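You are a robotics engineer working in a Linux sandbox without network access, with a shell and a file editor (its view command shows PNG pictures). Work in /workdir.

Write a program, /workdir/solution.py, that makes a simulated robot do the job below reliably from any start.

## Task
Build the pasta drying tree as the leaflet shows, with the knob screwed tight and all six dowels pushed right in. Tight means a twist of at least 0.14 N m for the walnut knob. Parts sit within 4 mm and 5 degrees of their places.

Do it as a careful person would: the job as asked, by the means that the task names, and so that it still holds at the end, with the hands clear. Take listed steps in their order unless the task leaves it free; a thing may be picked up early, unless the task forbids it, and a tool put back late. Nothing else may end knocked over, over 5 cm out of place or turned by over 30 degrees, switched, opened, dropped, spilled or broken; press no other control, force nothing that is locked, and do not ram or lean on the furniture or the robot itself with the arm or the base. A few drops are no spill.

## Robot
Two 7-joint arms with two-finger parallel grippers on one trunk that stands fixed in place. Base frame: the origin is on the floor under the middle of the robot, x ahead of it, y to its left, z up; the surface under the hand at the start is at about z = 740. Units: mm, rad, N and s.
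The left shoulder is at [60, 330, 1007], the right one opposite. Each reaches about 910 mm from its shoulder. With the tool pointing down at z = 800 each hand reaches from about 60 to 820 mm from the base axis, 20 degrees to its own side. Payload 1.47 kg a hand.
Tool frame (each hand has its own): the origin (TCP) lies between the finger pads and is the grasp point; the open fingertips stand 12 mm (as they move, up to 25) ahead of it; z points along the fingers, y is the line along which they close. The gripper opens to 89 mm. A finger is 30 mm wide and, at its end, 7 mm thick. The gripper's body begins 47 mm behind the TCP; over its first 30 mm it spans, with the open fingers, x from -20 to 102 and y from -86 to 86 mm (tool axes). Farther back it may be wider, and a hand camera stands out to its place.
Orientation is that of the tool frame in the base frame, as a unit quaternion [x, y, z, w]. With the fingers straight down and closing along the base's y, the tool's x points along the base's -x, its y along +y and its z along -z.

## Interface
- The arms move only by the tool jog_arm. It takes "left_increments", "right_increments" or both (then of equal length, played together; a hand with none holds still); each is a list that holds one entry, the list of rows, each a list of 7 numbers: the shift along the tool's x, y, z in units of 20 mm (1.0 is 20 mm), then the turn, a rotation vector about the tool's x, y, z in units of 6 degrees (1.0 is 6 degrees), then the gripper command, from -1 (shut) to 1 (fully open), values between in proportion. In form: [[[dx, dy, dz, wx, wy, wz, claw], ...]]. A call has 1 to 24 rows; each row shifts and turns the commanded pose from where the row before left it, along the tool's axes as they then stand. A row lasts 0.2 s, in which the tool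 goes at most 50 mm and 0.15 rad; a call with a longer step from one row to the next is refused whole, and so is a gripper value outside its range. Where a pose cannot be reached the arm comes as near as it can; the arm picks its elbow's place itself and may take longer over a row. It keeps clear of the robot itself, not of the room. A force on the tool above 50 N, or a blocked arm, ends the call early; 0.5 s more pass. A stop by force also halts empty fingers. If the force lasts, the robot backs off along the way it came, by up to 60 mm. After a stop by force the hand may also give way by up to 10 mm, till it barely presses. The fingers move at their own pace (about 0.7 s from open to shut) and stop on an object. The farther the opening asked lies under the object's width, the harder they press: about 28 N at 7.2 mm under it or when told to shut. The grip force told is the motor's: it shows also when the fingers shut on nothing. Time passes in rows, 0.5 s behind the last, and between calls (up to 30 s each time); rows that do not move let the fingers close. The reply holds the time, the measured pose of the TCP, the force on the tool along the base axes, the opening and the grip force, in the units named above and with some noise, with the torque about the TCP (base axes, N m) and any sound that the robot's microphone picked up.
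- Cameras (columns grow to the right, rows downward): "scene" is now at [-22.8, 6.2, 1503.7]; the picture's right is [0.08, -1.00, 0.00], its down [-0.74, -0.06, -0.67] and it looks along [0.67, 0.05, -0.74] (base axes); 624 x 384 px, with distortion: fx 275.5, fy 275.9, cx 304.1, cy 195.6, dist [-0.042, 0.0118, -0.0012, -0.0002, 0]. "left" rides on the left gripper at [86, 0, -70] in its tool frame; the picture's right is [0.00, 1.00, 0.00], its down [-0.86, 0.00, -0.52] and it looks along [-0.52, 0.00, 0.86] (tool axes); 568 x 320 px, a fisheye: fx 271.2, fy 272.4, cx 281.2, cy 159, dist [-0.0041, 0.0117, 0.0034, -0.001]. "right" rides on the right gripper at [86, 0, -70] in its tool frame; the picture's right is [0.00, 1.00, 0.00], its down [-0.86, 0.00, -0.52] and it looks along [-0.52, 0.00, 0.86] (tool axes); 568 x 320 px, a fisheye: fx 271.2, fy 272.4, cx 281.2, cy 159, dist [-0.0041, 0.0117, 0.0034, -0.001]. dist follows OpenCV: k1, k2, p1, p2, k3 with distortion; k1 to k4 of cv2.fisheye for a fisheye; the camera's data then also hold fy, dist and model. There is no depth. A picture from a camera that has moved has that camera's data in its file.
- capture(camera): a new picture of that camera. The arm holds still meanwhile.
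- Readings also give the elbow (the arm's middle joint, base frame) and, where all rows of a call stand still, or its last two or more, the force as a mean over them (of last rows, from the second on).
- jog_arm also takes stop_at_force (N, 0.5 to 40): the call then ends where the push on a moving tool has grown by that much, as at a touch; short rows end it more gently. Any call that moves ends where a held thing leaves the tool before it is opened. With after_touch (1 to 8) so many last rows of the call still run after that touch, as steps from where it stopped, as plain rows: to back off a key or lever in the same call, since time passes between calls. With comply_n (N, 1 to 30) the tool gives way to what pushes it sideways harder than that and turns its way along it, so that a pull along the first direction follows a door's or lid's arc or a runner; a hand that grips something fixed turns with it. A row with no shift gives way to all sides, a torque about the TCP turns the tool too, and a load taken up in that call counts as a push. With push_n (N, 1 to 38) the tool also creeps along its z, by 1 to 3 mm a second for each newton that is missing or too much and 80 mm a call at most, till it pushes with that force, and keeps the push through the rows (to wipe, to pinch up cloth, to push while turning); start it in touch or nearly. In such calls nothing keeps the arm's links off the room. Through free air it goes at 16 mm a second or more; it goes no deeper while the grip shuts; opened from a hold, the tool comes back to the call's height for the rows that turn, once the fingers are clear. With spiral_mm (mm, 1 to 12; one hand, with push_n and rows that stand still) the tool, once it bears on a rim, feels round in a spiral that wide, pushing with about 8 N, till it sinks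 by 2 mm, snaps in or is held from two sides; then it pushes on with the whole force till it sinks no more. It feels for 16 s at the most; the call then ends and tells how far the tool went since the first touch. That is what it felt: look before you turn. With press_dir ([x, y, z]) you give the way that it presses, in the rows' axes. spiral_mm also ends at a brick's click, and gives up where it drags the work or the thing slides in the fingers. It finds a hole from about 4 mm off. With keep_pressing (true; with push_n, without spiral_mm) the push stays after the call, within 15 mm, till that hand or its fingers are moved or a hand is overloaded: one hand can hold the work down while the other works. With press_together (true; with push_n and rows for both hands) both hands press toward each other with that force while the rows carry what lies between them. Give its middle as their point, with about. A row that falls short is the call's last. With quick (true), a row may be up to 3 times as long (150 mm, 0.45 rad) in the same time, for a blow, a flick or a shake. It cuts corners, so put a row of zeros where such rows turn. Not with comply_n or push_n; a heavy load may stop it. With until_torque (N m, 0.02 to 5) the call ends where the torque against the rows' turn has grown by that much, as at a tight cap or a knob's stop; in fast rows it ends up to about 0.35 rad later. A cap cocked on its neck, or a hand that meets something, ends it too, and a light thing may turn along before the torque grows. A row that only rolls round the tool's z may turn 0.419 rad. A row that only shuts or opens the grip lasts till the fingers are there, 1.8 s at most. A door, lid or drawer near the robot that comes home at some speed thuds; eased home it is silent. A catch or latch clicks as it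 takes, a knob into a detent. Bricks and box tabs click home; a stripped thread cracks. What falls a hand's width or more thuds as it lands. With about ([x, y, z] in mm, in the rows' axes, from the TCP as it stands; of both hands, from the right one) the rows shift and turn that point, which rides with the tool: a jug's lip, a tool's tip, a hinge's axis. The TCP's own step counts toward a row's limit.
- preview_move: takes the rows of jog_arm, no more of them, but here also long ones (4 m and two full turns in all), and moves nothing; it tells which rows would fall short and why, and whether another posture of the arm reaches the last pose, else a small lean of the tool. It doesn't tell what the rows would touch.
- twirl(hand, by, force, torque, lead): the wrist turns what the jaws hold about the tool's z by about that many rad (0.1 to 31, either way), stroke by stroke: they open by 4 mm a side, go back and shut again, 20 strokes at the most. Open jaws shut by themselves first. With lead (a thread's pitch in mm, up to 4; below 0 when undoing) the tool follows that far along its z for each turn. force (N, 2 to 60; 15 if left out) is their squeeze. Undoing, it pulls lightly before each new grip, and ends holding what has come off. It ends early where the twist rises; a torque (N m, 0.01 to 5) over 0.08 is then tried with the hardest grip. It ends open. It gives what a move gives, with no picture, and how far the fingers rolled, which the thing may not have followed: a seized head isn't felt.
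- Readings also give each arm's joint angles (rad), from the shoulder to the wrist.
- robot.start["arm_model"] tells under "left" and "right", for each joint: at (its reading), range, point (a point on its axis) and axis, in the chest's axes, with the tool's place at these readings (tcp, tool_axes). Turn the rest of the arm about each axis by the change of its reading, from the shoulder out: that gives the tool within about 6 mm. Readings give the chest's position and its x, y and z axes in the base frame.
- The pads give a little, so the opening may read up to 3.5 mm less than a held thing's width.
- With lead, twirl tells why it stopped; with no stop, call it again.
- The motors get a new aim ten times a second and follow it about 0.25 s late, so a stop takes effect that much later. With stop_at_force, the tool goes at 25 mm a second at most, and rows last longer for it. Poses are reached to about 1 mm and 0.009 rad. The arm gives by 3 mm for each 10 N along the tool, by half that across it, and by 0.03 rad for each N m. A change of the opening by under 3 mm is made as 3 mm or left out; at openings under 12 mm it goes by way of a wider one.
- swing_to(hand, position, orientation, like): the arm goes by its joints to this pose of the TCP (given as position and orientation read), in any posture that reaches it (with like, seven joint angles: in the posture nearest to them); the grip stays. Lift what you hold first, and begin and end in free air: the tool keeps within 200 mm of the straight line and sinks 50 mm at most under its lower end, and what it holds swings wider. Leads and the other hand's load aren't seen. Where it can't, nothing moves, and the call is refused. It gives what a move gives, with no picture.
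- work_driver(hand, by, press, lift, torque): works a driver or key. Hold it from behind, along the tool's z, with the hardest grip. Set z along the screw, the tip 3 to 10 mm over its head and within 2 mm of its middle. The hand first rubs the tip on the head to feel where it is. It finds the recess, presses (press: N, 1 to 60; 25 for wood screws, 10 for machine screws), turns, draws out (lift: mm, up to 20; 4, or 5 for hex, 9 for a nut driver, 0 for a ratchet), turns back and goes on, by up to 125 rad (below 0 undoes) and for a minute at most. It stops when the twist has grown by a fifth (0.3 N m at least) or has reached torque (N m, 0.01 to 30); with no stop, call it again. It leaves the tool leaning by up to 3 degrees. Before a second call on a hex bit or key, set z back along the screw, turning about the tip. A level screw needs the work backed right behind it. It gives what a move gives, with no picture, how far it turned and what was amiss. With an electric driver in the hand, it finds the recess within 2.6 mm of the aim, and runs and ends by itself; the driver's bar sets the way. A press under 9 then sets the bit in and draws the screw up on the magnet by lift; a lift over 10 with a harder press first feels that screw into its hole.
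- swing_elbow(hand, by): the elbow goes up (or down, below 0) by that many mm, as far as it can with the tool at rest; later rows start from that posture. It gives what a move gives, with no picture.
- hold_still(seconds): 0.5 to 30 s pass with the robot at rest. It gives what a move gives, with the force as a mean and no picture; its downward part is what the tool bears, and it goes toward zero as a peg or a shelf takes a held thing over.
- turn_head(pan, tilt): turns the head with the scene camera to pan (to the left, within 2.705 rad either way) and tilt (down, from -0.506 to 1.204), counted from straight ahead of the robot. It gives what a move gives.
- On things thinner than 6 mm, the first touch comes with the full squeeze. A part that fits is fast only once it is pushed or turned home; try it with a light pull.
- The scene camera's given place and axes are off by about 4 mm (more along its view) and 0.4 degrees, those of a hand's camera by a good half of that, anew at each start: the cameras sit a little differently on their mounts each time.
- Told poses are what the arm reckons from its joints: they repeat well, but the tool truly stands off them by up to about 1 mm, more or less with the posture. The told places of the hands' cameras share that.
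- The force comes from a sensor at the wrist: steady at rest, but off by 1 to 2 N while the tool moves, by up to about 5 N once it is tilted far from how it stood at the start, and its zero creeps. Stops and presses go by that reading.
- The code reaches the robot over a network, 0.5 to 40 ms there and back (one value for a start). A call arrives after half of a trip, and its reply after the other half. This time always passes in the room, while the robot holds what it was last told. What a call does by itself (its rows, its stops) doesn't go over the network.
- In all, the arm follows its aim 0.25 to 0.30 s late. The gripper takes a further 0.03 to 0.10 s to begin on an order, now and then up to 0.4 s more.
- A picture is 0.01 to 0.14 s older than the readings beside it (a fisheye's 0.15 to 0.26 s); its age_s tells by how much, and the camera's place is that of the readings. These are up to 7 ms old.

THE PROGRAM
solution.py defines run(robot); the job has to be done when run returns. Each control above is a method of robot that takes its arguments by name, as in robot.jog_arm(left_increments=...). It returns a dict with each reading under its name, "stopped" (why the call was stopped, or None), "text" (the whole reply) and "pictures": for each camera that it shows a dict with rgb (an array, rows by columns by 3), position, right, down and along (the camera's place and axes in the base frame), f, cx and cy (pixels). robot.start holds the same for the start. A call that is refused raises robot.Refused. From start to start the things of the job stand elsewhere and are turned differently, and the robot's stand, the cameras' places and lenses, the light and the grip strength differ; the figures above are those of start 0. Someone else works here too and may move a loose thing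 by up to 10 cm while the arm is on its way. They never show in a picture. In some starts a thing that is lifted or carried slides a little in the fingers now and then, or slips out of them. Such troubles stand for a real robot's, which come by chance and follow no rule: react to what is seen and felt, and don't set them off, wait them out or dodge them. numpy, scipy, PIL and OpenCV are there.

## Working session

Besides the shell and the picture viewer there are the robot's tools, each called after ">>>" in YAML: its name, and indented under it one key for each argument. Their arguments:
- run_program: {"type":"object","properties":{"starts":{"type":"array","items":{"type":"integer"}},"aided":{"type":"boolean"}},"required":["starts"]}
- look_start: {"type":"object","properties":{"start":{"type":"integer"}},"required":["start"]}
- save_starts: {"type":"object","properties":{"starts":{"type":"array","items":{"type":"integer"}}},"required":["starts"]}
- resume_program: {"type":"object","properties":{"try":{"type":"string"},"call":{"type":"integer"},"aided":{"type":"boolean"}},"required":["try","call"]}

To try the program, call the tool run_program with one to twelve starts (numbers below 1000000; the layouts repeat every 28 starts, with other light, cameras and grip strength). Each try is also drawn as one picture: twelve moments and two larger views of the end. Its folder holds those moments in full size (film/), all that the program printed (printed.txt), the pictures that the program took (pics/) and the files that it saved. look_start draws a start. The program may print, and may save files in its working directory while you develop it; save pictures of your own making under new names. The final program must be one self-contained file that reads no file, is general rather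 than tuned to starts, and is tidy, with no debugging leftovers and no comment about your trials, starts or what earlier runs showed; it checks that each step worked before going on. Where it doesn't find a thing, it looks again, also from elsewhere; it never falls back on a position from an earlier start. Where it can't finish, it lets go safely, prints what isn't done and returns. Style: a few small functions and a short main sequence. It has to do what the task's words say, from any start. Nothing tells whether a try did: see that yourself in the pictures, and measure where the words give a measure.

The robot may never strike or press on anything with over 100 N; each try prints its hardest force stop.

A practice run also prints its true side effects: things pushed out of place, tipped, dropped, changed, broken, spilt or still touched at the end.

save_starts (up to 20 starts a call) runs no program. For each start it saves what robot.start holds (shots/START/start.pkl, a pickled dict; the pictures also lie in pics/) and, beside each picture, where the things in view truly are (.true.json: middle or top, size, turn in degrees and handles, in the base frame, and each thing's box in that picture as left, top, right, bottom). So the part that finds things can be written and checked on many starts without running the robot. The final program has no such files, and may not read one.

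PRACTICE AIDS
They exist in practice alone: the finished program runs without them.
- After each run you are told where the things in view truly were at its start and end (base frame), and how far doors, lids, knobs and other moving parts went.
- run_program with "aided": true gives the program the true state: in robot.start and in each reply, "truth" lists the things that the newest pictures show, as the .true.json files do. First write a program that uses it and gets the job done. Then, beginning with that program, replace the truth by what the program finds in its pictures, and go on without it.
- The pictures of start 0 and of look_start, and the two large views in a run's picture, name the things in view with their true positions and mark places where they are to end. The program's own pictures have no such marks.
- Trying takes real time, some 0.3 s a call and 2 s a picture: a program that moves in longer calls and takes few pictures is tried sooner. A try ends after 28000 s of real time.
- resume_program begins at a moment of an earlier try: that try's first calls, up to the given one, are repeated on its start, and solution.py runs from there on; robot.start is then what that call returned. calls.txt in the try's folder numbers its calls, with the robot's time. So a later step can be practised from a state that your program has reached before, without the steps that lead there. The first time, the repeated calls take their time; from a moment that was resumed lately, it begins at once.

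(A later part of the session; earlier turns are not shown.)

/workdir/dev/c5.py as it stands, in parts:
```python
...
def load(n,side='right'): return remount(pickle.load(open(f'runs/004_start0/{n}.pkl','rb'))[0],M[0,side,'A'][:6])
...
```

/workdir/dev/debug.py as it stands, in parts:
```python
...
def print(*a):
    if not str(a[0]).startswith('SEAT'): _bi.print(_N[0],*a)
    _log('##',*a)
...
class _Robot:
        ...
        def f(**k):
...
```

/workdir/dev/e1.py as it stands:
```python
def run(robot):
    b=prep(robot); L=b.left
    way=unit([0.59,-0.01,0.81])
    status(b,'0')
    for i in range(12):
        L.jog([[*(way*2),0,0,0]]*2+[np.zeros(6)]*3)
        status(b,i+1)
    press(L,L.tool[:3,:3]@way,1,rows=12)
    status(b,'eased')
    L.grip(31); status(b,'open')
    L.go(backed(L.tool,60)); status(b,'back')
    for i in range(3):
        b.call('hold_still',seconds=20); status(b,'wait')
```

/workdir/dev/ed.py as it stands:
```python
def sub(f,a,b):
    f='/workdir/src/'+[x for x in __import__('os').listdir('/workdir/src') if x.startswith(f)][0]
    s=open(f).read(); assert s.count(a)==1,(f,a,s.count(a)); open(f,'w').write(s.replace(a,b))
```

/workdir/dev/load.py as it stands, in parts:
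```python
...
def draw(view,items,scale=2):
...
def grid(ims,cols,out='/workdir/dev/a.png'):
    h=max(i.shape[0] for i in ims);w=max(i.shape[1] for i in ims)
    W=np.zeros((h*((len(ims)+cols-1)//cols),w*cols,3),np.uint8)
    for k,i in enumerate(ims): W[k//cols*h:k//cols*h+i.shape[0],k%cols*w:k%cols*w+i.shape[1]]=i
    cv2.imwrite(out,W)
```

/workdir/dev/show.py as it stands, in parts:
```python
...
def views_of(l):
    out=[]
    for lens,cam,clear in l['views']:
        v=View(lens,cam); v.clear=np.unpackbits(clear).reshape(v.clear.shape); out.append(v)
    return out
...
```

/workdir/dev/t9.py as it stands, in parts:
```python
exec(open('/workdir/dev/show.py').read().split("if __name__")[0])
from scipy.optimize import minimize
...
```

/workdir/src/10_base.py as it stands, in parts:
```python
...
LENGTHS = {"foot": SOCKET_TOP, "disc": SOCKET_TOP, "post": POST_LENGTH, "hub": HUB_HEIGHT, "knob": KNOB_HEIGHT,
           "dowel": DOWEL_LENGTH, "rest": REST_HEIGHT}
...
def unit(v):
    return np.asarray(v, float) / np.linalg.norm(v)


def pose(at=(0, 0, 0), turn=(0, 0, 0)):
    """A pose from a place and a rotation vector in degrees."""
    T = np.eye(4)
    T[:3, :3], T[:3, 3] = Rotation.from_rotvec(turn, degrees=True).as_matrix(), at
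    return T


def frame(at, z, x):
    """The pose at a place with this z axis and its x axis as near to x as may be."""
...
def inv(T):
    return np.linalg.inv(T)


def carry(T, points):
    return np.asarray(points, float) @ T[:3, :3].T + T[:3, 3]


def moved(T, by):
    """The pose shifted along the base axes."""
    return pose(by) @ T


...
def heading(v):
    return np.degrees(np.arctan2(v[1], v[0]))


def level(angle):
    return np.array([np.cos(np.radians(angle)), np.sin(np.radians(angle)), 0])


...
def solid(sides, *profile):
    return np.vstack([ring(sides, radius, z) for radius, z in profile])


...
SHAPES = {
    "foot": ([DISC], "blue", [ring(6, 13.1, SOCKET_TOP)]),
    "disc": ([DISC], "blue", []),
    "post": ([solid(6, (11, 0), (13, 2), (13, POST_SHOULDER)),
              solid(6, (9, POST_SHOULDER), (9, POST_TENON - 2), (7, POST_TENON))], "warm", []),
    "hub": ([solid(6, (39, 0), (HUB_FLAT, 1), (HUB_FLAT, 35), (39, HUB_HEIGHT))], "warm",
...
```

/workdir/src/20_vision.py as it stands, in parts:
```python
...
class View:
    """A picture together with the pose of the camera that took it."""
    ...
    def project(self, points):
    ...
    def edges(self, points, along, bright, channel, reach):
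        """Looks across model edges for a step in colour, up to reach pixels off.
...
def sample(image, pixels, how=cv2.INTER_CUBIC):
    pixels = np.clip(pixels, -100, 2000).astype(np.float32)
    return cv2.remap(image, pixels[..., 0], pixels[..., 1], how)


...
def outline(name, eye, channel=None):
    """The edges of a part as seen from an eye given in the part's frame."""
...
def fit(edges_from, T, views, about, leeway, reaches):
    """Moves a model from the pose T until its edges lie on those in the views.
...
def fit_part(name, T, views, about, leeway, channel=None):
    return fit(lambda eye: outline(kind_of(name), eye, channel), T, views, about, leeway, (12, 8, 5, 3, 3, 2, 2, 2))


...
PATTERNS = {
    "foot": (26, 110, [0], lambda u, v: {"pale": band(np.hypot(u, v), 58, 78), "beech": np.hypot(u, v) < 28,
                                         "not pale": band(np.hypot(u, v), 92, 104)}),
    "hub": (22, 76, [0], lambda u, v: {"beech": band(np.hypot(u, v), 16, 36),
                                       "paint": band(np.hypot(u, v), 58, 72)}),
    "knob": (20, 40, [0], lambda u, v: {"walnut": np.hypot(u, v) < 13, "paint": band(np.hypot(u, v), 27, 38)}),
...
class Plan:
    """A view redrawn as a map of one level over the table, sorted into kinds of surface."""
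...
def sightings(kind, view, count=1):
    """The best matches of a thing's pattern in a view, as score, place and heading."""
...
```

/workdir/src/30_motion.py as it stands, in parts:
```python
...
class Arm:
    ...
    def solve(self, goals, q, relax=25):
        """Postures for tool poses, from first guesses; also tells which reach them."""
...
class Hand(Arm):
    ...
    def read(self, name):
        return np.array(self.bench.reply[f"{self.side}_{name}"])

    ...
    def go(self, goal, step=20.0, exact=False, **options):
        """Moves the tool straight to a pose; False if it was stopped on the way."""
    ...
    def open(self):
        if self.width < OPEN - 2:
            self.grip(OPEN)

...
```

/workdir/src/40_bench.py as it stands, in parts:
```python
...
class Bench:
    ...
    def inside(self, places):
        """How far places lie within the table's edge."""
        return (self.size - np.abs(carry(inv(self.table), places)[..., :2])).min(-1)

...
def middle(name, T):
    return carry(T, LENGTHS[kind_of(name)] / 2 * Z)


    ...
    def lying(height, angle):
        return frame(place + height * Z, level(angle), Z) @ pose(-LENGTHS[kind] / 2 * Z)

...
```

```bash
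cd /workdir; cat dev/show.py; dev/lt 024_start2 60 107 | grep "FIT\|truth\|##" | cut -c1-200 | head -40; dev/lt 024_start3 25 45 | grep "FIT\|truth\|##\|grip"| cut -c1-200
```

```text
exec(open('/workdir/dev/load.py').read())
def views_of(l):
    out=[]
    for lens,cam,clear in l['views']:
        v=View(lens,cam); v.clear=np.unpackbits(clear).reshape(v.clear.shape); out.append(v)
    return out
if __name__=='__main__':
    L=pickle.load(open(f'/workdir/runs/{sys.argv[1]}/fits.pkl','rb')); ims=[]
    for i in map(int,sys.argv[3:]):
        for v in views_of(L[i]):
            im=draw(v,[(kind_of(L[i]['name']),L[i]['T'])],float(sys.argv[2]))
            cv2.putText(im,f"{i} {L[i]['where'][:40]} {L[i]['share']:.2f}",(8,18),0,0.5,(0,255,255)); ims.append(im)
    grid(ims,max(1,int(3.2/float(sys.argv[2]))))
62    truth right foot [627, -56, 772] -87/0; post [610, -445, 753] 108/90; hub [760, -340, 758] 20/0; knob [499, -526, 828] 13/0
62    FIT 48 knob check_load<pick_up<take<knob_drop share 0.19 mid [ 498.6 -526.   827.7] moved [-0.1 -0.4  0.8] [ 0.2 -1.9 -0. ]
62    FIT 49 knob check_load<pick_up<take<knob_drop share 0.81 mid [ 498.3 -525.8  827. ] moved [-0.5 -0.4  1.5] [ 0.2 -1.7  0. ]
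72    truth scene foot [627, -56, 772] -87/0; post [610, -445, 753] 108/90; hub [760, -340, 758] 20/0; knob [601, -580, 756] 24/71
72 ## knob dropped 70 0 [([601.0, -580.0, 756.0], 24, 71)]
78    truth scene foot [627, -56, 772] -87/0; post [610, -445, 753] 108/90; hub [760, -340, 758] 20/0; knob [601, -580, 756] 24/71
78 ## SEAT sighting foot 0.52 [620.  -62.5 740. ] 0.0
78 ## SEAT sighting rest 0.94 [592.5 185.  740. ] 100.0
78 ## SEAT sighting post 0.72 [ 597.5 -440.   740. ] 108.0
78 ## SEAT sighting hub 0.77 [ 752.5 -345.   740. ] 0.0
78 ## SEAT sighting knob 0.77 [ 587.5 -582.5  740. ] 0.0
82    truth right foot [627, -56, 772] -87/0; post [610, -445, 753] 108/90; hub [760, -340, 758] 20/0; knob [601, -580, 756] 24/71
82    FIT 50 knob find<pick_up<take<knob_drop share 0.08 mid [ 598.3 -578.9  758. ] moved [10.8  3.6 -0. ] [-0.   0.   5.3]
82    FIT 51 knob find<pick_up<take<knob_drop share 0.42 mid [ 602.4 -580.5  758. ] moved [ 2.4 -0.5  0. ] [-0.  -0.   1.9]
82    FIT 52 knob find<pick_up<take<knob_drop share 0.42 mid [ 602.5 -581.1  758. ] moved [ 2.5 -1.1  0. ] [0.  0.  1.6]
82    FIT 53 knob find<pick_up<take<knob_drop share 0.18 mid [ 604.6 -581.3  756.6] moved [ 4.6 -1.3 -0. ] [-0.   0.  -3.9]
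82    FIT 54 knob find<pick_up<take<knob_drop share 0.33 mid [ 597.2 -581.2  756.6] moved [-2.8 -1.2 -0. ] [ 0. -0. -6.]
82    FIT 55 knob find<pick_up<take<knob_drop share 0.16 mid [ 602.1 -580.9  756.6] moved [ 2.1 -0.9 -0. ] [-0.  -0.   4.7]
82    FIT 56 knob find<pick_up<take<knob_drop share 0.46 mid [ 601.5 -581.2  756.6] moved [ 1.5 -1.2  0. ] [-0.  -0.  19.6]
82    FIT 57 knob find<pick_up<take<knob_drop share 0.36 mid [ 600.7 -579.2  756.6] moved [ 0.7  0.8 -0. ] [ 0.   0.  -4.5]
82    FIT 58 knob find<pick_up<take<knob_drop share 0.11 mid [ 601.7 -577.3  756.6] moved [1.7 2.7 0. ] [ 0.  -0.   0.7]
82    FIT 59 knob find<pick_up<take<knob_drop share 0.20 mid [ 598.6 -577.9  756.6] moved [-1.4  2.1 -0. ] [0.  0.  3.7]
82    FIT 60 knob find<pick_up<take<knob_drop share 0.29 mid [ 603.7 -582.9  756.6] moved [ 3.7 -2.9 -0. ] [-0.  -0.  -1.8]
82 ## Setback: the knob is not where it was
93    truth scene foot [627, -56, 772] -87/0; post [610, -445, 753] 108/90; hub [760, -340, 758] 20/0; knob [601, -580, 756] 24/71
93 ## SEAT sighting foot 0.51 [620.  -62.5 740. ] 0.0
93 ## SEAT sighting rest 0.92 [592.5 185.  740. ] 100.0
93 ## SEAT sighting post 0.73 [ 597.5 -440.   740. ] 108.0
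93 ## SEAT sighting hub 0.76 [ 750. -345.  740.] 0.0
93 ## SEAT sighting knob 0.75 [ 592.5 -585.   740. ] 0.0
95    truth scene foot [627, -56, 772] -87/0; post [610, -445, 753] 108/90; hub [760, -340, 758] 20/0; knob [601, -580, 756] 24/71
95 ## SEAT sighting foot 0.67 [622.5 -60.  740. ] 0.0
99    truth right foot [627, -56, 772] -87/0; post [610, -445, 753] 108/90; hub [760, -340, 758] 20/0; knob [601, -580, 756] 24/71
99    FIT 61 knob find<pick_up<take<knob_drop share 0.18 mid [ 595.7 -578.2  758. ] moved [3.2 6.8 0. ] [ 0.   0.  -0.4]
99    FIT 62 knob find<pick_up<take<knob_drop share 0.26 mid [ 602.3 -577.9  758. ] moved [2.3 2.1 0. ] [ 0.   0.  -1.7]
99    FIT 63 knob find<pick_up<take<knob_drop share 0.34 mid [ 602.2 -578.   758. ] moved [2.2 2.  0. ] [ 0.   0.  -1.9]
99    FIT 64 knob find<pick_up<take<knob_drop share 0.21 mid [ 604.6 -581.   756.6] moved [ 4.6 -1.  -0. ] [-0.  -0.  -0.8]
99    FIT 65 knob find<pick_up<take<knob_drop share 0.27 mid [ 597.9 -581.8  756.6] moved [-2.1 -1.8 -0. ] [-0.   0.   1.2]
99    FIT 66 knob find<pick_up<take<knob_drop share 0.17 mid [ 599.6 -581.1  756.6] moved [-0.4 -1.1  0. ] [0.  0.  8.8]
99    FIT 67 knob find<pick_up<take<knob_drop share 0.54 mid [ 601.4 -581.1  756.6] moved [ 1.4 -1.1  0. ] [ 0. -0. 24.]
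28 t40/2.4 jog_arm r grip<knob_drop  [ 679.7 -530.2  804.7] F [-0.2  0.5 -0.2] M [-0.09, -0.02, 0.0] w 88.5  
34    truth scene foot [626, -81, 772] 169/0; post [596, -411, 753] 73/90; hub [736, -305, 758] -71/0; knob [776, -507, 757] -157/82
34 ## knob dropped 30 0 [([776.0, -507.0, 757.0], -157, 82)]
40    truth scene foot [626, -81, 772] 169/0; post [596, -411, 753] 73/90; hub [736, -305, 758] -71/0; knob [776, -507, 757] -157/82
40 ## SEAT sighting foot 0.85 [620. -75. 740.] 0.0
40 ## SEAT sighting rest 0.98 [637.5 180.  740. ] 78.0
40 ## SEAT sighting post 0.8 [ 590. -400.  740.] 72.0
40 ## SEAT sighting hub 0.64 [ 722.5 -290.   740. ] 0.0
40 ## SEAT sighting knob 0.85 [ 767.5 -497.5  740. ] 0.0
44    truth right foot [626, -81, 772] 169/0; post [596, -411, 753] 73/90; hub [736, -305, 758] -71/0; knob [776, -507, 757] -157/82
44    FIT 24 knob find<pick_up<take<knob_drop share 0.37 mid [ 774.9 -507.2  758. ] moved [ 7.4 -9.7 -0. ] [-0.  0. -0.]
44    FIT 25 knob find<pick_up<take<knob_drop share 0.39 mid [ 774.8 -507.2  758. ] moved [ 2.3  0.3 -0. ] [-0.   0.   1.1]
44    FIT 26 knob find<pick_up<take<knob_drop share 0.39 mid [ 774.7 -507.8  758. ] moved [ 2.2 -0.3  0. ] [0.  0.  2.1]
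44    FIT 27 knob find<pick_up<take<knob_drop share 0.26 mid [ 779.3 -507.4  756.6] moved [ 6.8  0.1 -0. ] [-0.  -0.  -1.3]
44    FIT 28 knob find<pick_up<take<knob_drop share 0.28 mid [ 778.  -507.3  756.6] moved [ 5.5  0.2 -0. ] [-0.   0.  16.7]
44    FIT 29 knob find<pick_up<take<knob_drop share 0.08 mid [ 774.1 -509.7  756.6] moved [ 1.6 -2.2  0. ] [  0.   -0.  -11.6]
44    FIT 30 knob find<pick_up<take<knob_drop share 0.14 mid [ 775.9 -508.3  756.6] moved [ 3.4 -0.8  0. ] [0.  0.  4.8]
44    FIT 31 knob find<pick_up<take<knob_drop share 0.34 mid [ 777.1 -507.1  756.6] moved [4.6 0.4 0. ] [-0.   0.  13.2]
44    FIT 32 knob find<pick_up<take<knob_drop share 0.36 mid [ 775.7 -506.5  756.6] moved [3.2 1.  0. ] [ -0.    0.  -15.9]
44    FIT 33 knob find<pick_up<take<knob_drop share 0.17 mid [ 774.7 -508.2  756.6] moved [ 2.2 -0.7 -0. ] [ 0.   0.  -4.1]
44    FIT 34 knob find<pick_up<take<knob_drop share 0.23 mid [ 773.  -506.1  756.6] moved [ 0.5  1.4 -0. ] [-0.  -0.  -0.1]
44 ## Setback: the knob is not where it was
45 t63/1.3 jog_arm l grip<let_go<free_hands  [ 330.   620.  1080.3] F [-0.4 -0.2 -0.2] M [0.04, -0.06, -0.02] w 88.8  
```

```bash
cd /workdir; cat > dev/t15.py <<'E'
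exec(open('/workdir/dev/show.py').read().split("if __name__")[0])
ims=[]
for spec in sys.argv[1:]:
    r,i=spec.split(':'); f=pickle.load(open(f'runs/{r}/fits.pkl','rb'))[int(i)]
    v=views_of(f)[0]; c=v.project(middle(f['name'],f['T'])); d=np.linalg.norm(v.camera[:3,3]-middle(f['name'],f['T']))
    half=int(271*30/d); s=200/half
    raw=cv2.resize(v.lens['rgb'][...,::-1],None,fx=s,fy=s,interpolation=cv2.INTER_CUBIC)
    ov=draw(v,[(f['name'],f['T'])],s)
    for im in (raw,ov):
        im=cv2.getRectSubPix(im,(400,400),tuple(map(float,c*s))); cv2.putText(im,f"{spec} {f['share']:.2f}",(5,15),0,0.5,(0,255,255)); ims.append(im)
grid(ims,4)
E
grep -h "knob find" runs/024_start2/log.txt | head -4 | cut -c1-120; python dev/t15.py 024_start2:56 024_start2:67 024_start3:31 024_start2:47 024_start2:0 024_start2:1
```

```text
18    FIT 0 knob find<pick_up<take<knob_drop share 0.99 mid [ 748.6 -191.5  758. ] moved [6.1 6.  0. ] [-0.   0.   1.1]
21    FIT 1 knob find<pick_up<take<knob_drop share 0.99 mid [ 748.6 -191.3  758. ] moved [0.  0.2 0. ] [0. 0. 4.]
25    FIT 2 knob find<pick_up<take<knob_drop share 0.62 mid [ 748.5 -191.2  758. ] moved [-0.1  0.1  0. ] [ 0.   0.  -0.
25    FIT 3 knob find<pick_up<take<knob_drop share 0.63 mid [ 748.5 -191.2  758. ] moved [3.5 3.8 0. ] [-0.   0.  -4.3]
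```

View /workdir/dev/a.png

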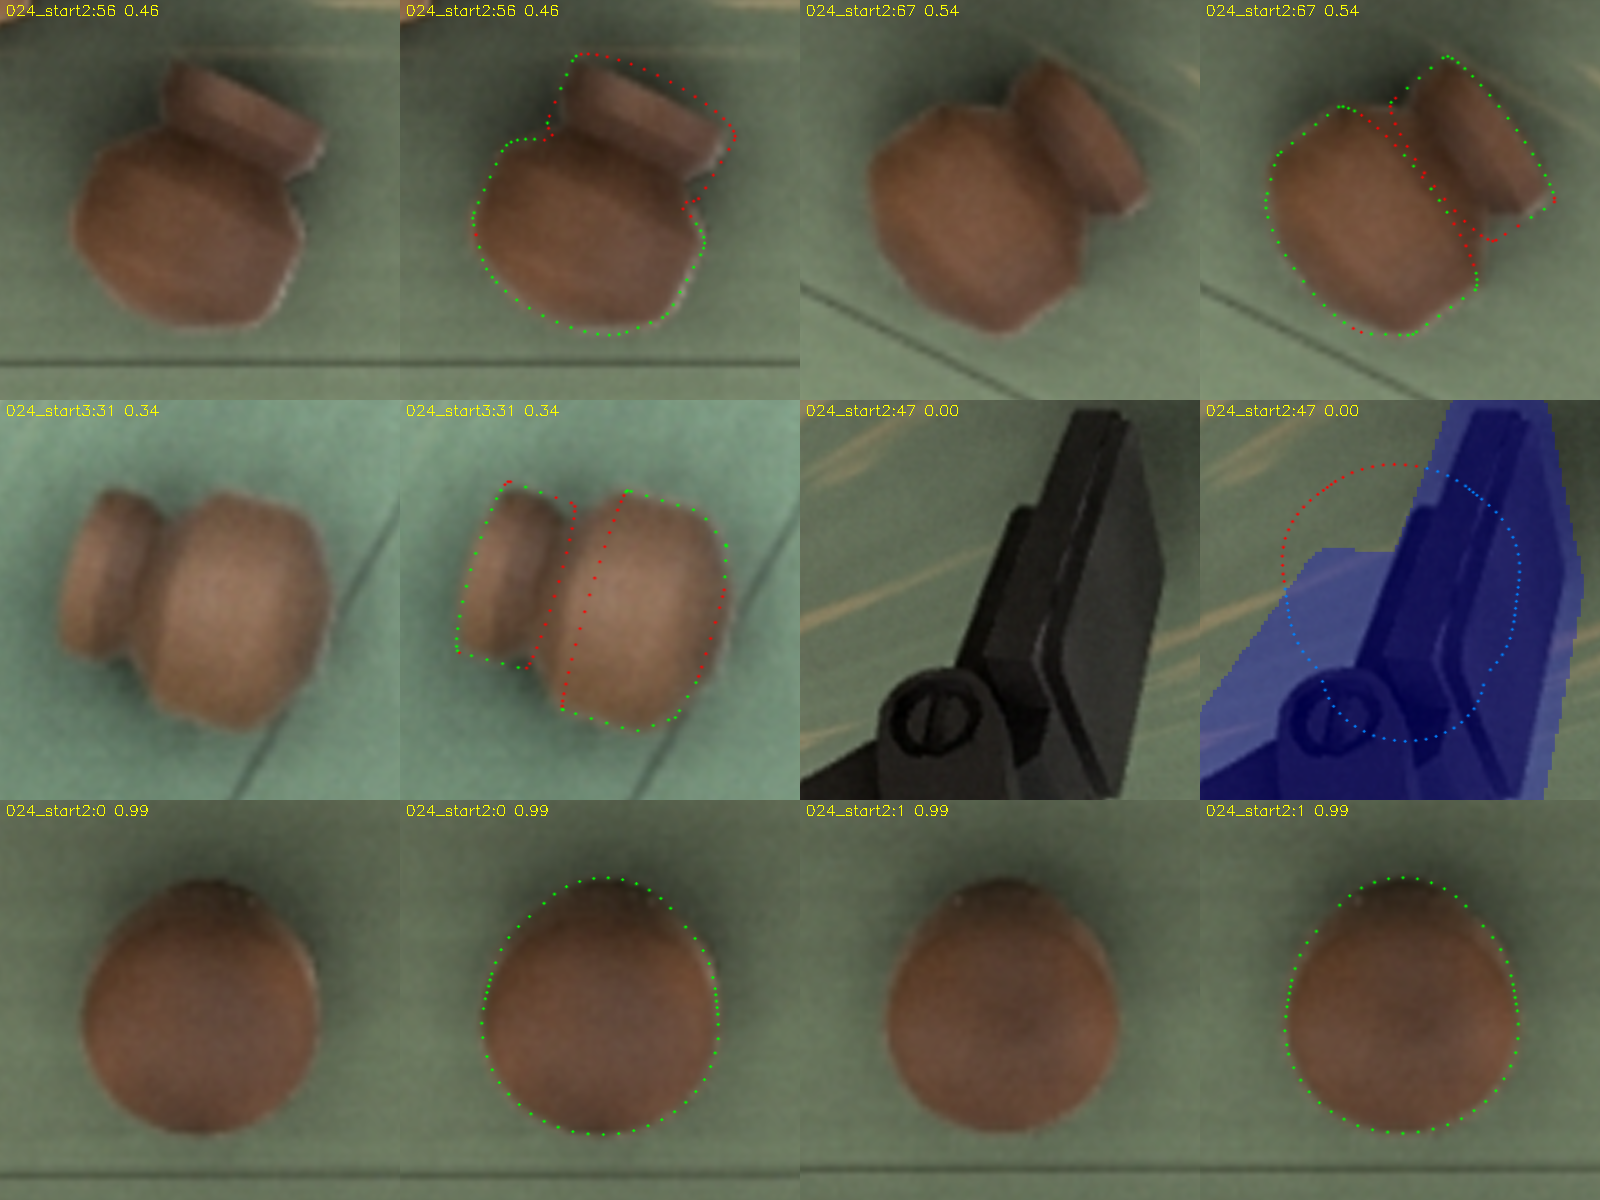

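```bash
cd /workdir; cat > dev/t16.py <<'E'
exec(open('/workdir/dev/show.py').read().split("if __name__")[0])
from scipy.optimize import least_squares
items=[]
def get(r): return pickle.load(open(f'runs/{r}/fits.pkl','rb'))
L2,L3=get('024_start2'),get('024_start3')
def tilted(T,a): # lift the head
    m=middle('knob',T); return pose(m)@pose(turn=a*unit(np.cross(T[:3,2],Z)))@pose(-m)@T
items+=[(L2[56],tilted(L2[56]['T'],19),(3,3,1,10,10,10)),(L2[67],tilted(L2[67]['T'],19),(3,3,1,10,10,10)),(L3[31],tilted(L3[31]['T'],8),(3,3,1,10,10,10))]
for r in ('023_start113','023_start119','023_start132','023_start135','024_start2','024_start3'):
    L=get(r); seen=set()
    for f in L:
        if f['name']=='knob' and f['share']>0.5 and f['call'] not in seen and f['T'][2,2]>0.99 and len(seen)<3 and f['where'].startswith('find'):
            seen.add(f['call']); items.append((f,f['T'],(3,3,0.3,0.05,0.05,0.05)))
V=[views_of(f) for f,_,_ in items]; P=[T for _,T,_ in items]; print(len(items))
def setp(p):
    r0,z1,r2,z2,R,z3,z4,r5,z5,z6=p
    SHAPES['knob']=([solid(32,(r0,0),(r0,z1),(r2,z2)),solid(32,(r2,z2),(R,z3),(R,z4),(r5,z5),(3,z6))],'warm',[])
p=np.array([13,6,10.5,10,16.6,18,28,12,33.5,35.5])
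for it in range(7):
    setp(p); sh=[]; obs=[]
    for k,(f,_,lee) in enumerate(items):
        P[k],s=fit(lambda eye:outline('knob',eye),P[k],V[k],pose(middle('knob',P[k])),lee,(5,3,3,2,2)); sh.append(s)
        v=V[k][0]
        for (pt,al,br),ch in outline('knob',carry(inv(P[k]),v.camera[:3,3])):
            fo,n,vis,g=v.edges(carry(P[k],pt),al@P[k][:3,:3].T,br@P[k][:3,:3].T,ch,4); obs.append((k,fo[g]))
    print(p,np.round(sh,2))
    def res(q):
        setp(q[:10]); out=[]
        for k,fo in obs:
            v=V[k][0]; T=moved(P[k],(*q[10+2*k:12+2*k],0))
            d=[[cv2.pointPolygonTest(h,(float(a),float(b)),True) for a,b in fo] for h in [cv2.convexHull(v.project(carry(T,s)).astype(np.float32)) for s in SHAPES['knob'][0]]]
            out.append(np.max(d,0)*(2 if k<3 else 1))
        return np.concatenate(out+[(q[:10]-p)*0.3])
    q0=np.r_[p,np.zeros(2*len(items))]+0
    jac=lambda q:np.column_stack([(res(q+d)-res(q-d))/0.2 for d in 0.1*np.eye(len(q))])
    p=least_squares(res,q0,jac,loss='soft_l1',f_scale=0.5,max_nfev=3).x[:10]
for k in range(3): print(np.degrees(np.arccos(P[k][2,2])),middle('knob',P[k]),heading(P[k][:3,2]))
E
python dev/t16.py
```

```text
19
[13.   6.  10.5 10.  16.6 18.  28.  12.  33.5 35.5] [0.74 0.83 0.8  0.9  0.94 0.68 0.96 0.97 0.64 0.99 0.74 1.   0.92 0.97 0.98 0.99 0.68 0.94 0.67]
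[13.   6.  10.5 10.  16.6 18.  28.  12.  33.5 35.5] [0.6  0.82 0.77 0.9  0.94 0.68 0.97 0.97 0.65 0.99 0.74 1.   0.92 0.97 0.98 0.98 0.69 0.94 0.67]
[13.   6.  10.5 10.  16.6 18.  28.  12.  33.5 35.5] [0.56 0.82 0.77 0.91 0.95 0.68 0.97 0.97 0.66 0.99 0.74 1.   0.93 0.97 0.98 0.99 0.68 0.95 0.68]
[13.   6.  10.5 10.  16.6 18.  28.  12.  33.5 35.5] [0.53 0.82 0.78 0.9  0.94 0.68 0.97 0.97 0.66 0.99 0.74 1.   0.93 0.97 0.99 0.98 0.69 0.94 0.68]
[13.   6.  10.5 10.  16.6 18.  28.  12.  33.5 35.5] [0.58 0.83 0.77 0.9  0.94 0.7  0.97 0.97 0.67 0.99 0.74 1.   0.93 0.97 0.99 0.98 0.69 0.94 0.69]
[13.   6.  10.5 10.  16.6 18.  28.  12.  33.5 35.5] [0.57 0.83 0.77 0.91 0.94 0.71 0.96 0.97 0.67 0.99 0.74 1.   0.93 0.98 0.98 0.98 0.69 0.95 0.69]
[13.   6.  10.5 10.  16.6 18.  28.  12.  33.5 35.5] [0.6  0.82 0.76 0.91 0.94 0.73 0.96 0.97 0.68 0.99 0.74 1.   0.93 0.97 0.99 0.98 0.69 0.94 0.69]
68.28162412578739 [ 600.47 -580.46  757.  ] 152.39988774452812
68.8621850536095 [ 600.73 -580.6   756.82] 152.12814010748284
79.90598730461325 [ 776.13 -507.37  757.06] -168.37503219850043
```

```bash
cd /workdir; python - <<'E'
s=open('dev/t16.py').read()
s=s.replace("    p=least_squares(res,q0,jac,loss='soft_l1',f_scale=0.5,max_nfev=3).x[:10]","    r=res(q0); J=jac(q0); w=1/(1+(r/1.5)**2); p=(q0-np.linalg.solve(J.T*w@J+0.5*np.eye(len(q0)),J.T*w@r))[:10]")
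s=s.replace("range(7)","range(12)")
s+='''
setp(p); ims=[]
for k in (0,1,2,5,8,16):
    v=V[k][0]; c=v.project(middle('knob',P[k])); d=np.linalg.norm(v.camera[:3,3]-middle('knob',P[k])); s=200/int(271*30/d)
    ims.append(cv2.getRectSubPix(draw(v,[('knob',P[k])],s),(400,400),tuple(map(float,c*s))))
grid(ims,3)
'''
open('dev/t16.py','w').write(s)
E
python dev/t16.py | tail -8
```

```text
[12.63  4.15 10.07  8.7  16.61 16.45 27.83 14.9  30.83 36.22] [0.93 0.94 0.98 0.99 0.99 0.95 0.99 0.99 0.98 1.   0.96 1.   0.91 0.97 1.   1.   0.97 0.97 0.97]
[12.65  4.11 10.08  8.69 16.62 16.45 27.75 14.97 30.77 36.22] [0.96 0.94 0.99 0.99 0.99 0.94 1.   1.   0.99 1.   0.97 1.   0.92 0.97 1.   1.   0.97 0.98 0.98]
[12.65  4.14 10.04  8.62 16.62 16.48 27.68 15.04 30.72 36.21] [0.96 0.94 0.98 0.98 0.99 0.93 1.   0.99 0.98 1.   0.97 1.   0.93 0.98 1.   1.   0.98 0.98 0.98]
[12.65  4.12 10.04  8.58 16.63 16.5  27.6  15.09 30.67 36.2 ] [0.96 0.94 0.98 0.99 0.99 0.94 0.99 1.   0.98 1.   0.97 1.   0.92 0.98 1.   1.   0.97 0.98 0.98]
[12.65  4.09 10.04  8.57 16.63 16.48 27.56 15.12 30.64 36.2 ] [0.96 0.94 0.98 0.99 0.99 0.97 1.   1.   0.99 1.   0.97 1.   0.92 0.98 0.99 1.   0.97 0.98 0.98]
69.42583866396173 [ 600.73 -580.61  756.98] 153.0773709578829
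68.78153810224426 [ 600.88 -580.52  756.94] 153.08279429339248
79.23972877588947 [ 776.25 -507.25  756.31] -167.2932019148135
```

View /workdir/dev/a.png

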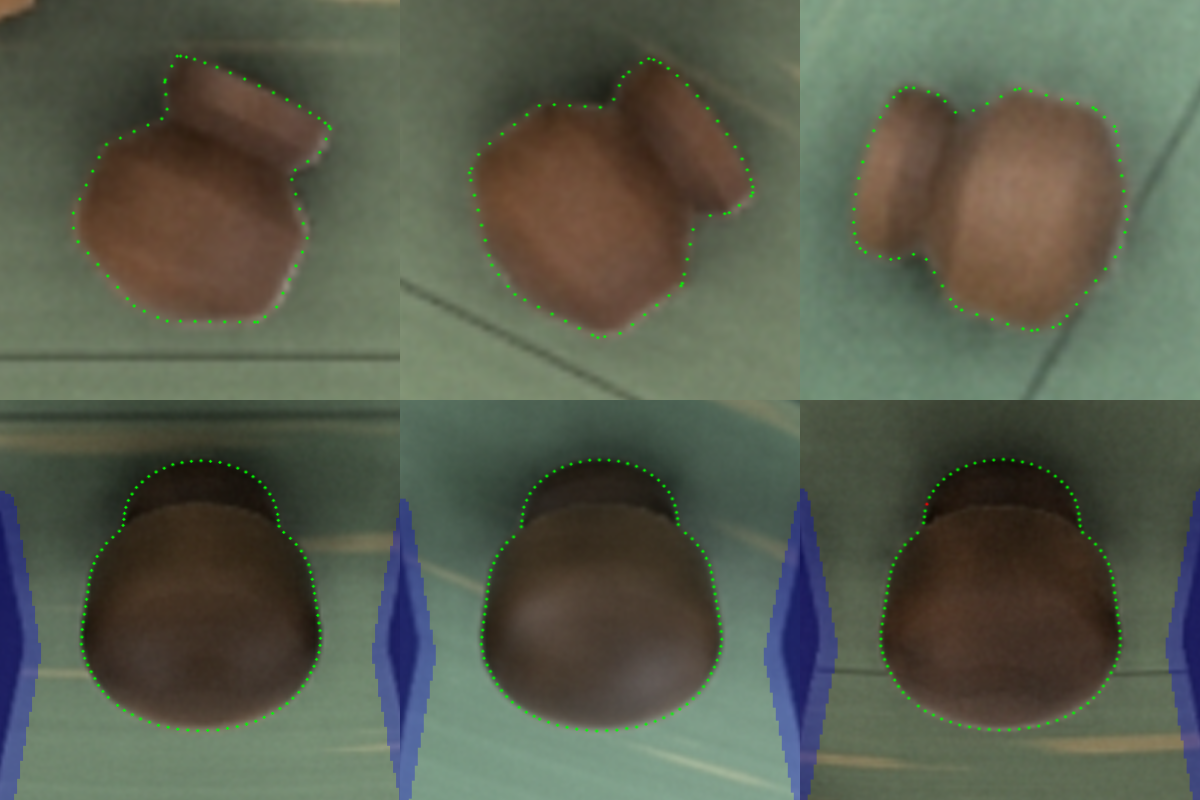

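```bash
cd /workdir; python - <<'E'
import sys; sys.path.insert(0,'dev')
from ed import sub
sub('10','''    "knob": ([solid(32, (13, 0), (12.5, 10)), solid(32, (16.6, 17), (16.6, 28), (13, 33), (7, 34.5))], "warm", []),
''','''    "knob": ([solid(32, (12.7, 0), (12.7, 4), (10, 8.6)),
              solid(32, (10, 8.6), (16.6, 16.5), (16.6, 27.6), (15.1, 30.6), (3, 36.2))], "warm", []),
''')
sub('40','''    def lying(height, angle):
        return frame(place + height * Z, level(angle), Z) @ pose(-LENGTHS[kind] / 2 * Z)
''','''    def lying(height, angle, rise=0):
        return frame(place + height * Z, level(angle) + rise * Z, Z) @ pose(-LENGTHS[kind] / 2 * Z)
''')
sub('40','lying(16.6, 45 * k)','lying(16.6, 45 * k, 0.27)')
sub('40','''        leeway = (15, 15, 2 if name == "dowel" else 0.3, 0.05, 0.05, 0.05 if shape == "disc" else 15)
''','')
sub('40','''            T, share = fit_part(shape, guess, [view], pose(middle(name, guess)), leeway)
''','''            rise, lean = (1, 6) if name == "knob" and guess[2, 2] < 0.99 else (2 if name == "dowel" else 0.3, 0.05)
            leeway = (15, 15, rise, lean, lean, 0.05 if shape == "disc" else 15)
            T, share = fit_part(shape, guess, [view], pose(middle(name, guess)), leeway)
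''')
sub('50','''bench.inside(balls[:, :3]).min() > 60:''','''bench.inside(balls[:, :3]).min() > 110:''')
sub('50','''[moved(G, 50 * Z), moved(G, 8 * Z)]''','''[moved(G, 30 * Z), moved(G, 8 * Z)]''')
sub('50','''    hand.go(moved(hand.tool, -35 * Z), stop_at_force=3)
    hand.go(moved(hand.tool, -25 * Z), step=1.5, stop_at_force=3)
''','''    hand.go(moved(hand.tool, -18 * Z), stop_at_force=3)
    hand.go(moved(hand.tool, -22 * Z), step=1.5, stop_at_force=3)
''')
E
cat > dev/t17.py <<'E'
exec(open('/workdir/dev/load.py').read())
from PIL import Image
def scenes(pat):
    for r in sorted(glob.glob(pat)):
        for p in sorted(glob.glob(r+'/pics/*scene.png')):
            if '000_' in p: continue
            d=json.load(open(p[:-4]+'.json')); d['rgb']=np.array(Image.open(p).convert('RGB')); yield r[5:],p,View(d)
if __name__=='__main__':
    seen={}
    for pat in ('runs/00[78]_start*','runs/02[34]*'):
        for r,p,v in scenes(pat):
            seen[r]=seen.get(r,0)+1
            if seen[r]>(1 if r<'02' else 4): continue
            s=sightings('foot',v,2)
            print(r,p[-13:-10],[(round(float(a),2),b[:2].astype(int).tolist()) for a,b,c in s])
E
python dev/t17.py
```

```text
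007_start0 014 [(0.86, [600, 60]), (0.12, [807, -85])]
007_start1 014 [(0.72, [742, -100]), (0.48, [1000, 330])]
007_start10 014 [(0.78, [437, 32]), (0.41, [907, 345])]
007_start11 014 [(0.75, [677, -97]), (0.38, [985, 277])]
007_start2 016 [(0.56, [620, -62]), (0.16, [872, 600])]
007_start3 014 [(0.87, [620, -75]), (0.15, [372, 617])]
007_start4 014 [(0.77, [587, -27]), (0.23, [937, 335])]
007_start5 014 [(0.84, [677, -25]), (0.07, [1007, 345])]
007_start6 014 [(0.87, [597, -17]), (0.27, [882, 325])]
007_start7 014 [(0.94, [685, 72]), (0.45, [937, 442])]
007_start8 014 [(0.66, [612, 82]), (0.22, [997, 377])]
007_start9 014 [(0.9, [620, -107]), (0.18, [952, 277])]
008_start13 014 [(0.85, [692, -75]), (0.17, [370, 617])]
008_start14 014 [(0.82, [595, 5]), (0.3, [992, 327])]
008_start17 014 [(0.7, [822, -52]), (0.3, [1022, 322])]
008_start19 014 [(0.93, [605, -125]), (0.26, [900, 282])]
008_start20 014 [(0.89, [665, -337]), (0.53, [937, 217])]
008_start21 014 [(0.81, [727, 90]), (0.36, [952, 430])]
008_start22 014 [(0.81, [627, -135]), (0.25, [982, 225])]
008_start23 014 [(0.76, [642, -60]), (0.2, [940, 625])]
008_start25 014 [(0.91, [602, -5]), (0.38, [947, 330])]
023_start113 014 [(0.76, [750, -92]), (0.38, [997, 337])]
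023_start113 144 [(0.85, [567, -192]), (0.38, [995, 337])]
023_start113 157 [(0.86, [567, -192]), (0.39, [997, 340])]
023_start113 743 [(0.83, [565, -185]), (0.39, [997, 337])]
023_start119 014 [(0.87, [695, 70]), (0.33, [940, 440])]
023_start119 159 [(0.84, [697, 70]), (0.34, [940, 440])]
023_start119 219 [(0.86, [502, -155]), (0.35, [937, 442])]
023_start122 014 [(0.7, [437, 27]), (0.36, [892, 337])]
023_start122 141 [(0.89, [492, -150]), (0.36, [892, 337])]
023_start122 199 [(0.9, [505, -167]), (0.36, [892, 337])]
023_start122 216 [(0.9, [505, -167]), (0.37, [892, 337])]
023_start129 016 [(0.82, [825, -42]), (0.35, [1025, 332])]
023_start129 083 [(0.84, [827, -42]), (0.36, [1025, 332])]
023_start129 108 [(0.84, [827, -42]), (0.36, [1025, 332])]
023_start129 150 [(0.84, [827, -42]), (0.36, [1027, 332])]
023_start132 014 [(0.83, [670, -322]), (0.43, [932, 230])]
023_start132 113 [(0.83, [670, -320]), (0.45, [932, 225])]
023_start132 137 [(0.84, [670, -320]), (0.46, [932, 225])]
023_start132 170 [(0.83, [542, -232]), (0.43, [932, 222])]
023_start135 016 [(0.76, [635, -65]), (0.16, [380, 617])]
023_start135 168 [(0.76, [552, -167]), (0.25, [895, -295])]
023_start135 185 [(0.77, [552, -167]), (0.25, [895, -295])]
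023_start135 202 [(0.77, [552, -167]), (0.25, [895, -295])]
024_start0 014 [(0.83, [600, 60]), (0.12, [807, -85])]
024_start0 043 [(0.84, [600, 60]), (0.12, [807, -85])]
024_start0 049 [(0.85, [600, 60]), (0.12, [807, -82])]
024_start0 081 [(0.84, [600, 60]), (0.12, [807, -85])]
024_start2 016 [(0.56, [620, -60]), (0.15, [352, 612])]
024_start2 048 [(0.55, [620, -60]), (0.15, [352, 615])]
024_start2 055 [(0.51, [620, -62]), (0.15, [352, 615])]
024_start2 057 [(0.66, [622, -62]), (0.15, [885, 602])]
024_start3 014 [(0.87, [620, -75]), (0.16, [370, 615])]
024_start3 041 [(0.86, [620, -75]), (0.16, [370, 615])]
024_start3 048 [(0.85, [620, -75]), (0.16, [370, 615])]
024_start3 066 [(0.84, [620, -75]), (0.16, [370, 615])]
024_start8 014 [(0.66, [612, 82]), (0.22, [997, 377])]
024_start8 046 [(0.65, [612, 82]), (0.22, [1000, 375])]
024_start8 053 [(0.68, [612, 82]), (0.23, [997, 377])]
024_start8 084 [(0.66, [612, 82]), (0.23, [1002, 377])]
```

```bash
cd /workdir; cat > dev/t18.py <<'E'
exec(open('/workdir/dev/t17.py').read().split("if __name__")[0])
ims=[]
for pat in ('runs/024_start2','runs/024_start8','runs/008_start20','runs/023_start122'):
    r,p,v=next(scenes(pat))
    for s,place,_ in sightings('foot',v,2)[:2 if '20' in pat[-2:] else 1]:
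        pl=Plan(v,26); i,j=int((place[0]-250)/2.5),int((place[1]+760)/2.5)
        rgb=sample(v.rgb,v.project(pl.GRID+26*Z),cv2.INTER_LINEAR)[...,::-1].clip(0,255).astype(np.uint8)
        k=np.dstack([pl.kinds['pale'],pl.kinds['paint'],pl.kinds['beech']]).astype(np.uint8)*255
        x,y=np.mgrid[-44:45,-44:45]*2.5
        print(r,s,{n:round(float(pl.share(n,m)[i,j]),2) for n,m in PATTERNS['foot'][3](x,y).items()})
        ims.append(np.vstack([cv2.resize(cv2.getRectSubPix(a,(100,100),(j,i))[::-1,::-1],(300,300)) for a in (rgb,k)]))
grid(ims,5)
E
python dev/t18.py
```

```text
024_start2 0.5648888349533081 {'pale': 1.0, 'beech': 0.59, 'not pale': 0.96}
024_start8 0.6609411835670471 {'pale': 1.0, 'beech': 0.67, 'not pale': 0.99}
008_start20 0.8918865919113159 {'pale': 1.0, 'beech': 0.91, 'not pale': 0.98}
008_start20 0.5305525064468384 {'pale': 0.6, 'beech': 1.0, 'not pale': 0.89}
023_start122 0.6951689720153809 {'pale': 1.0, 'beech': 0.7, 'not pale': 1.0}
```

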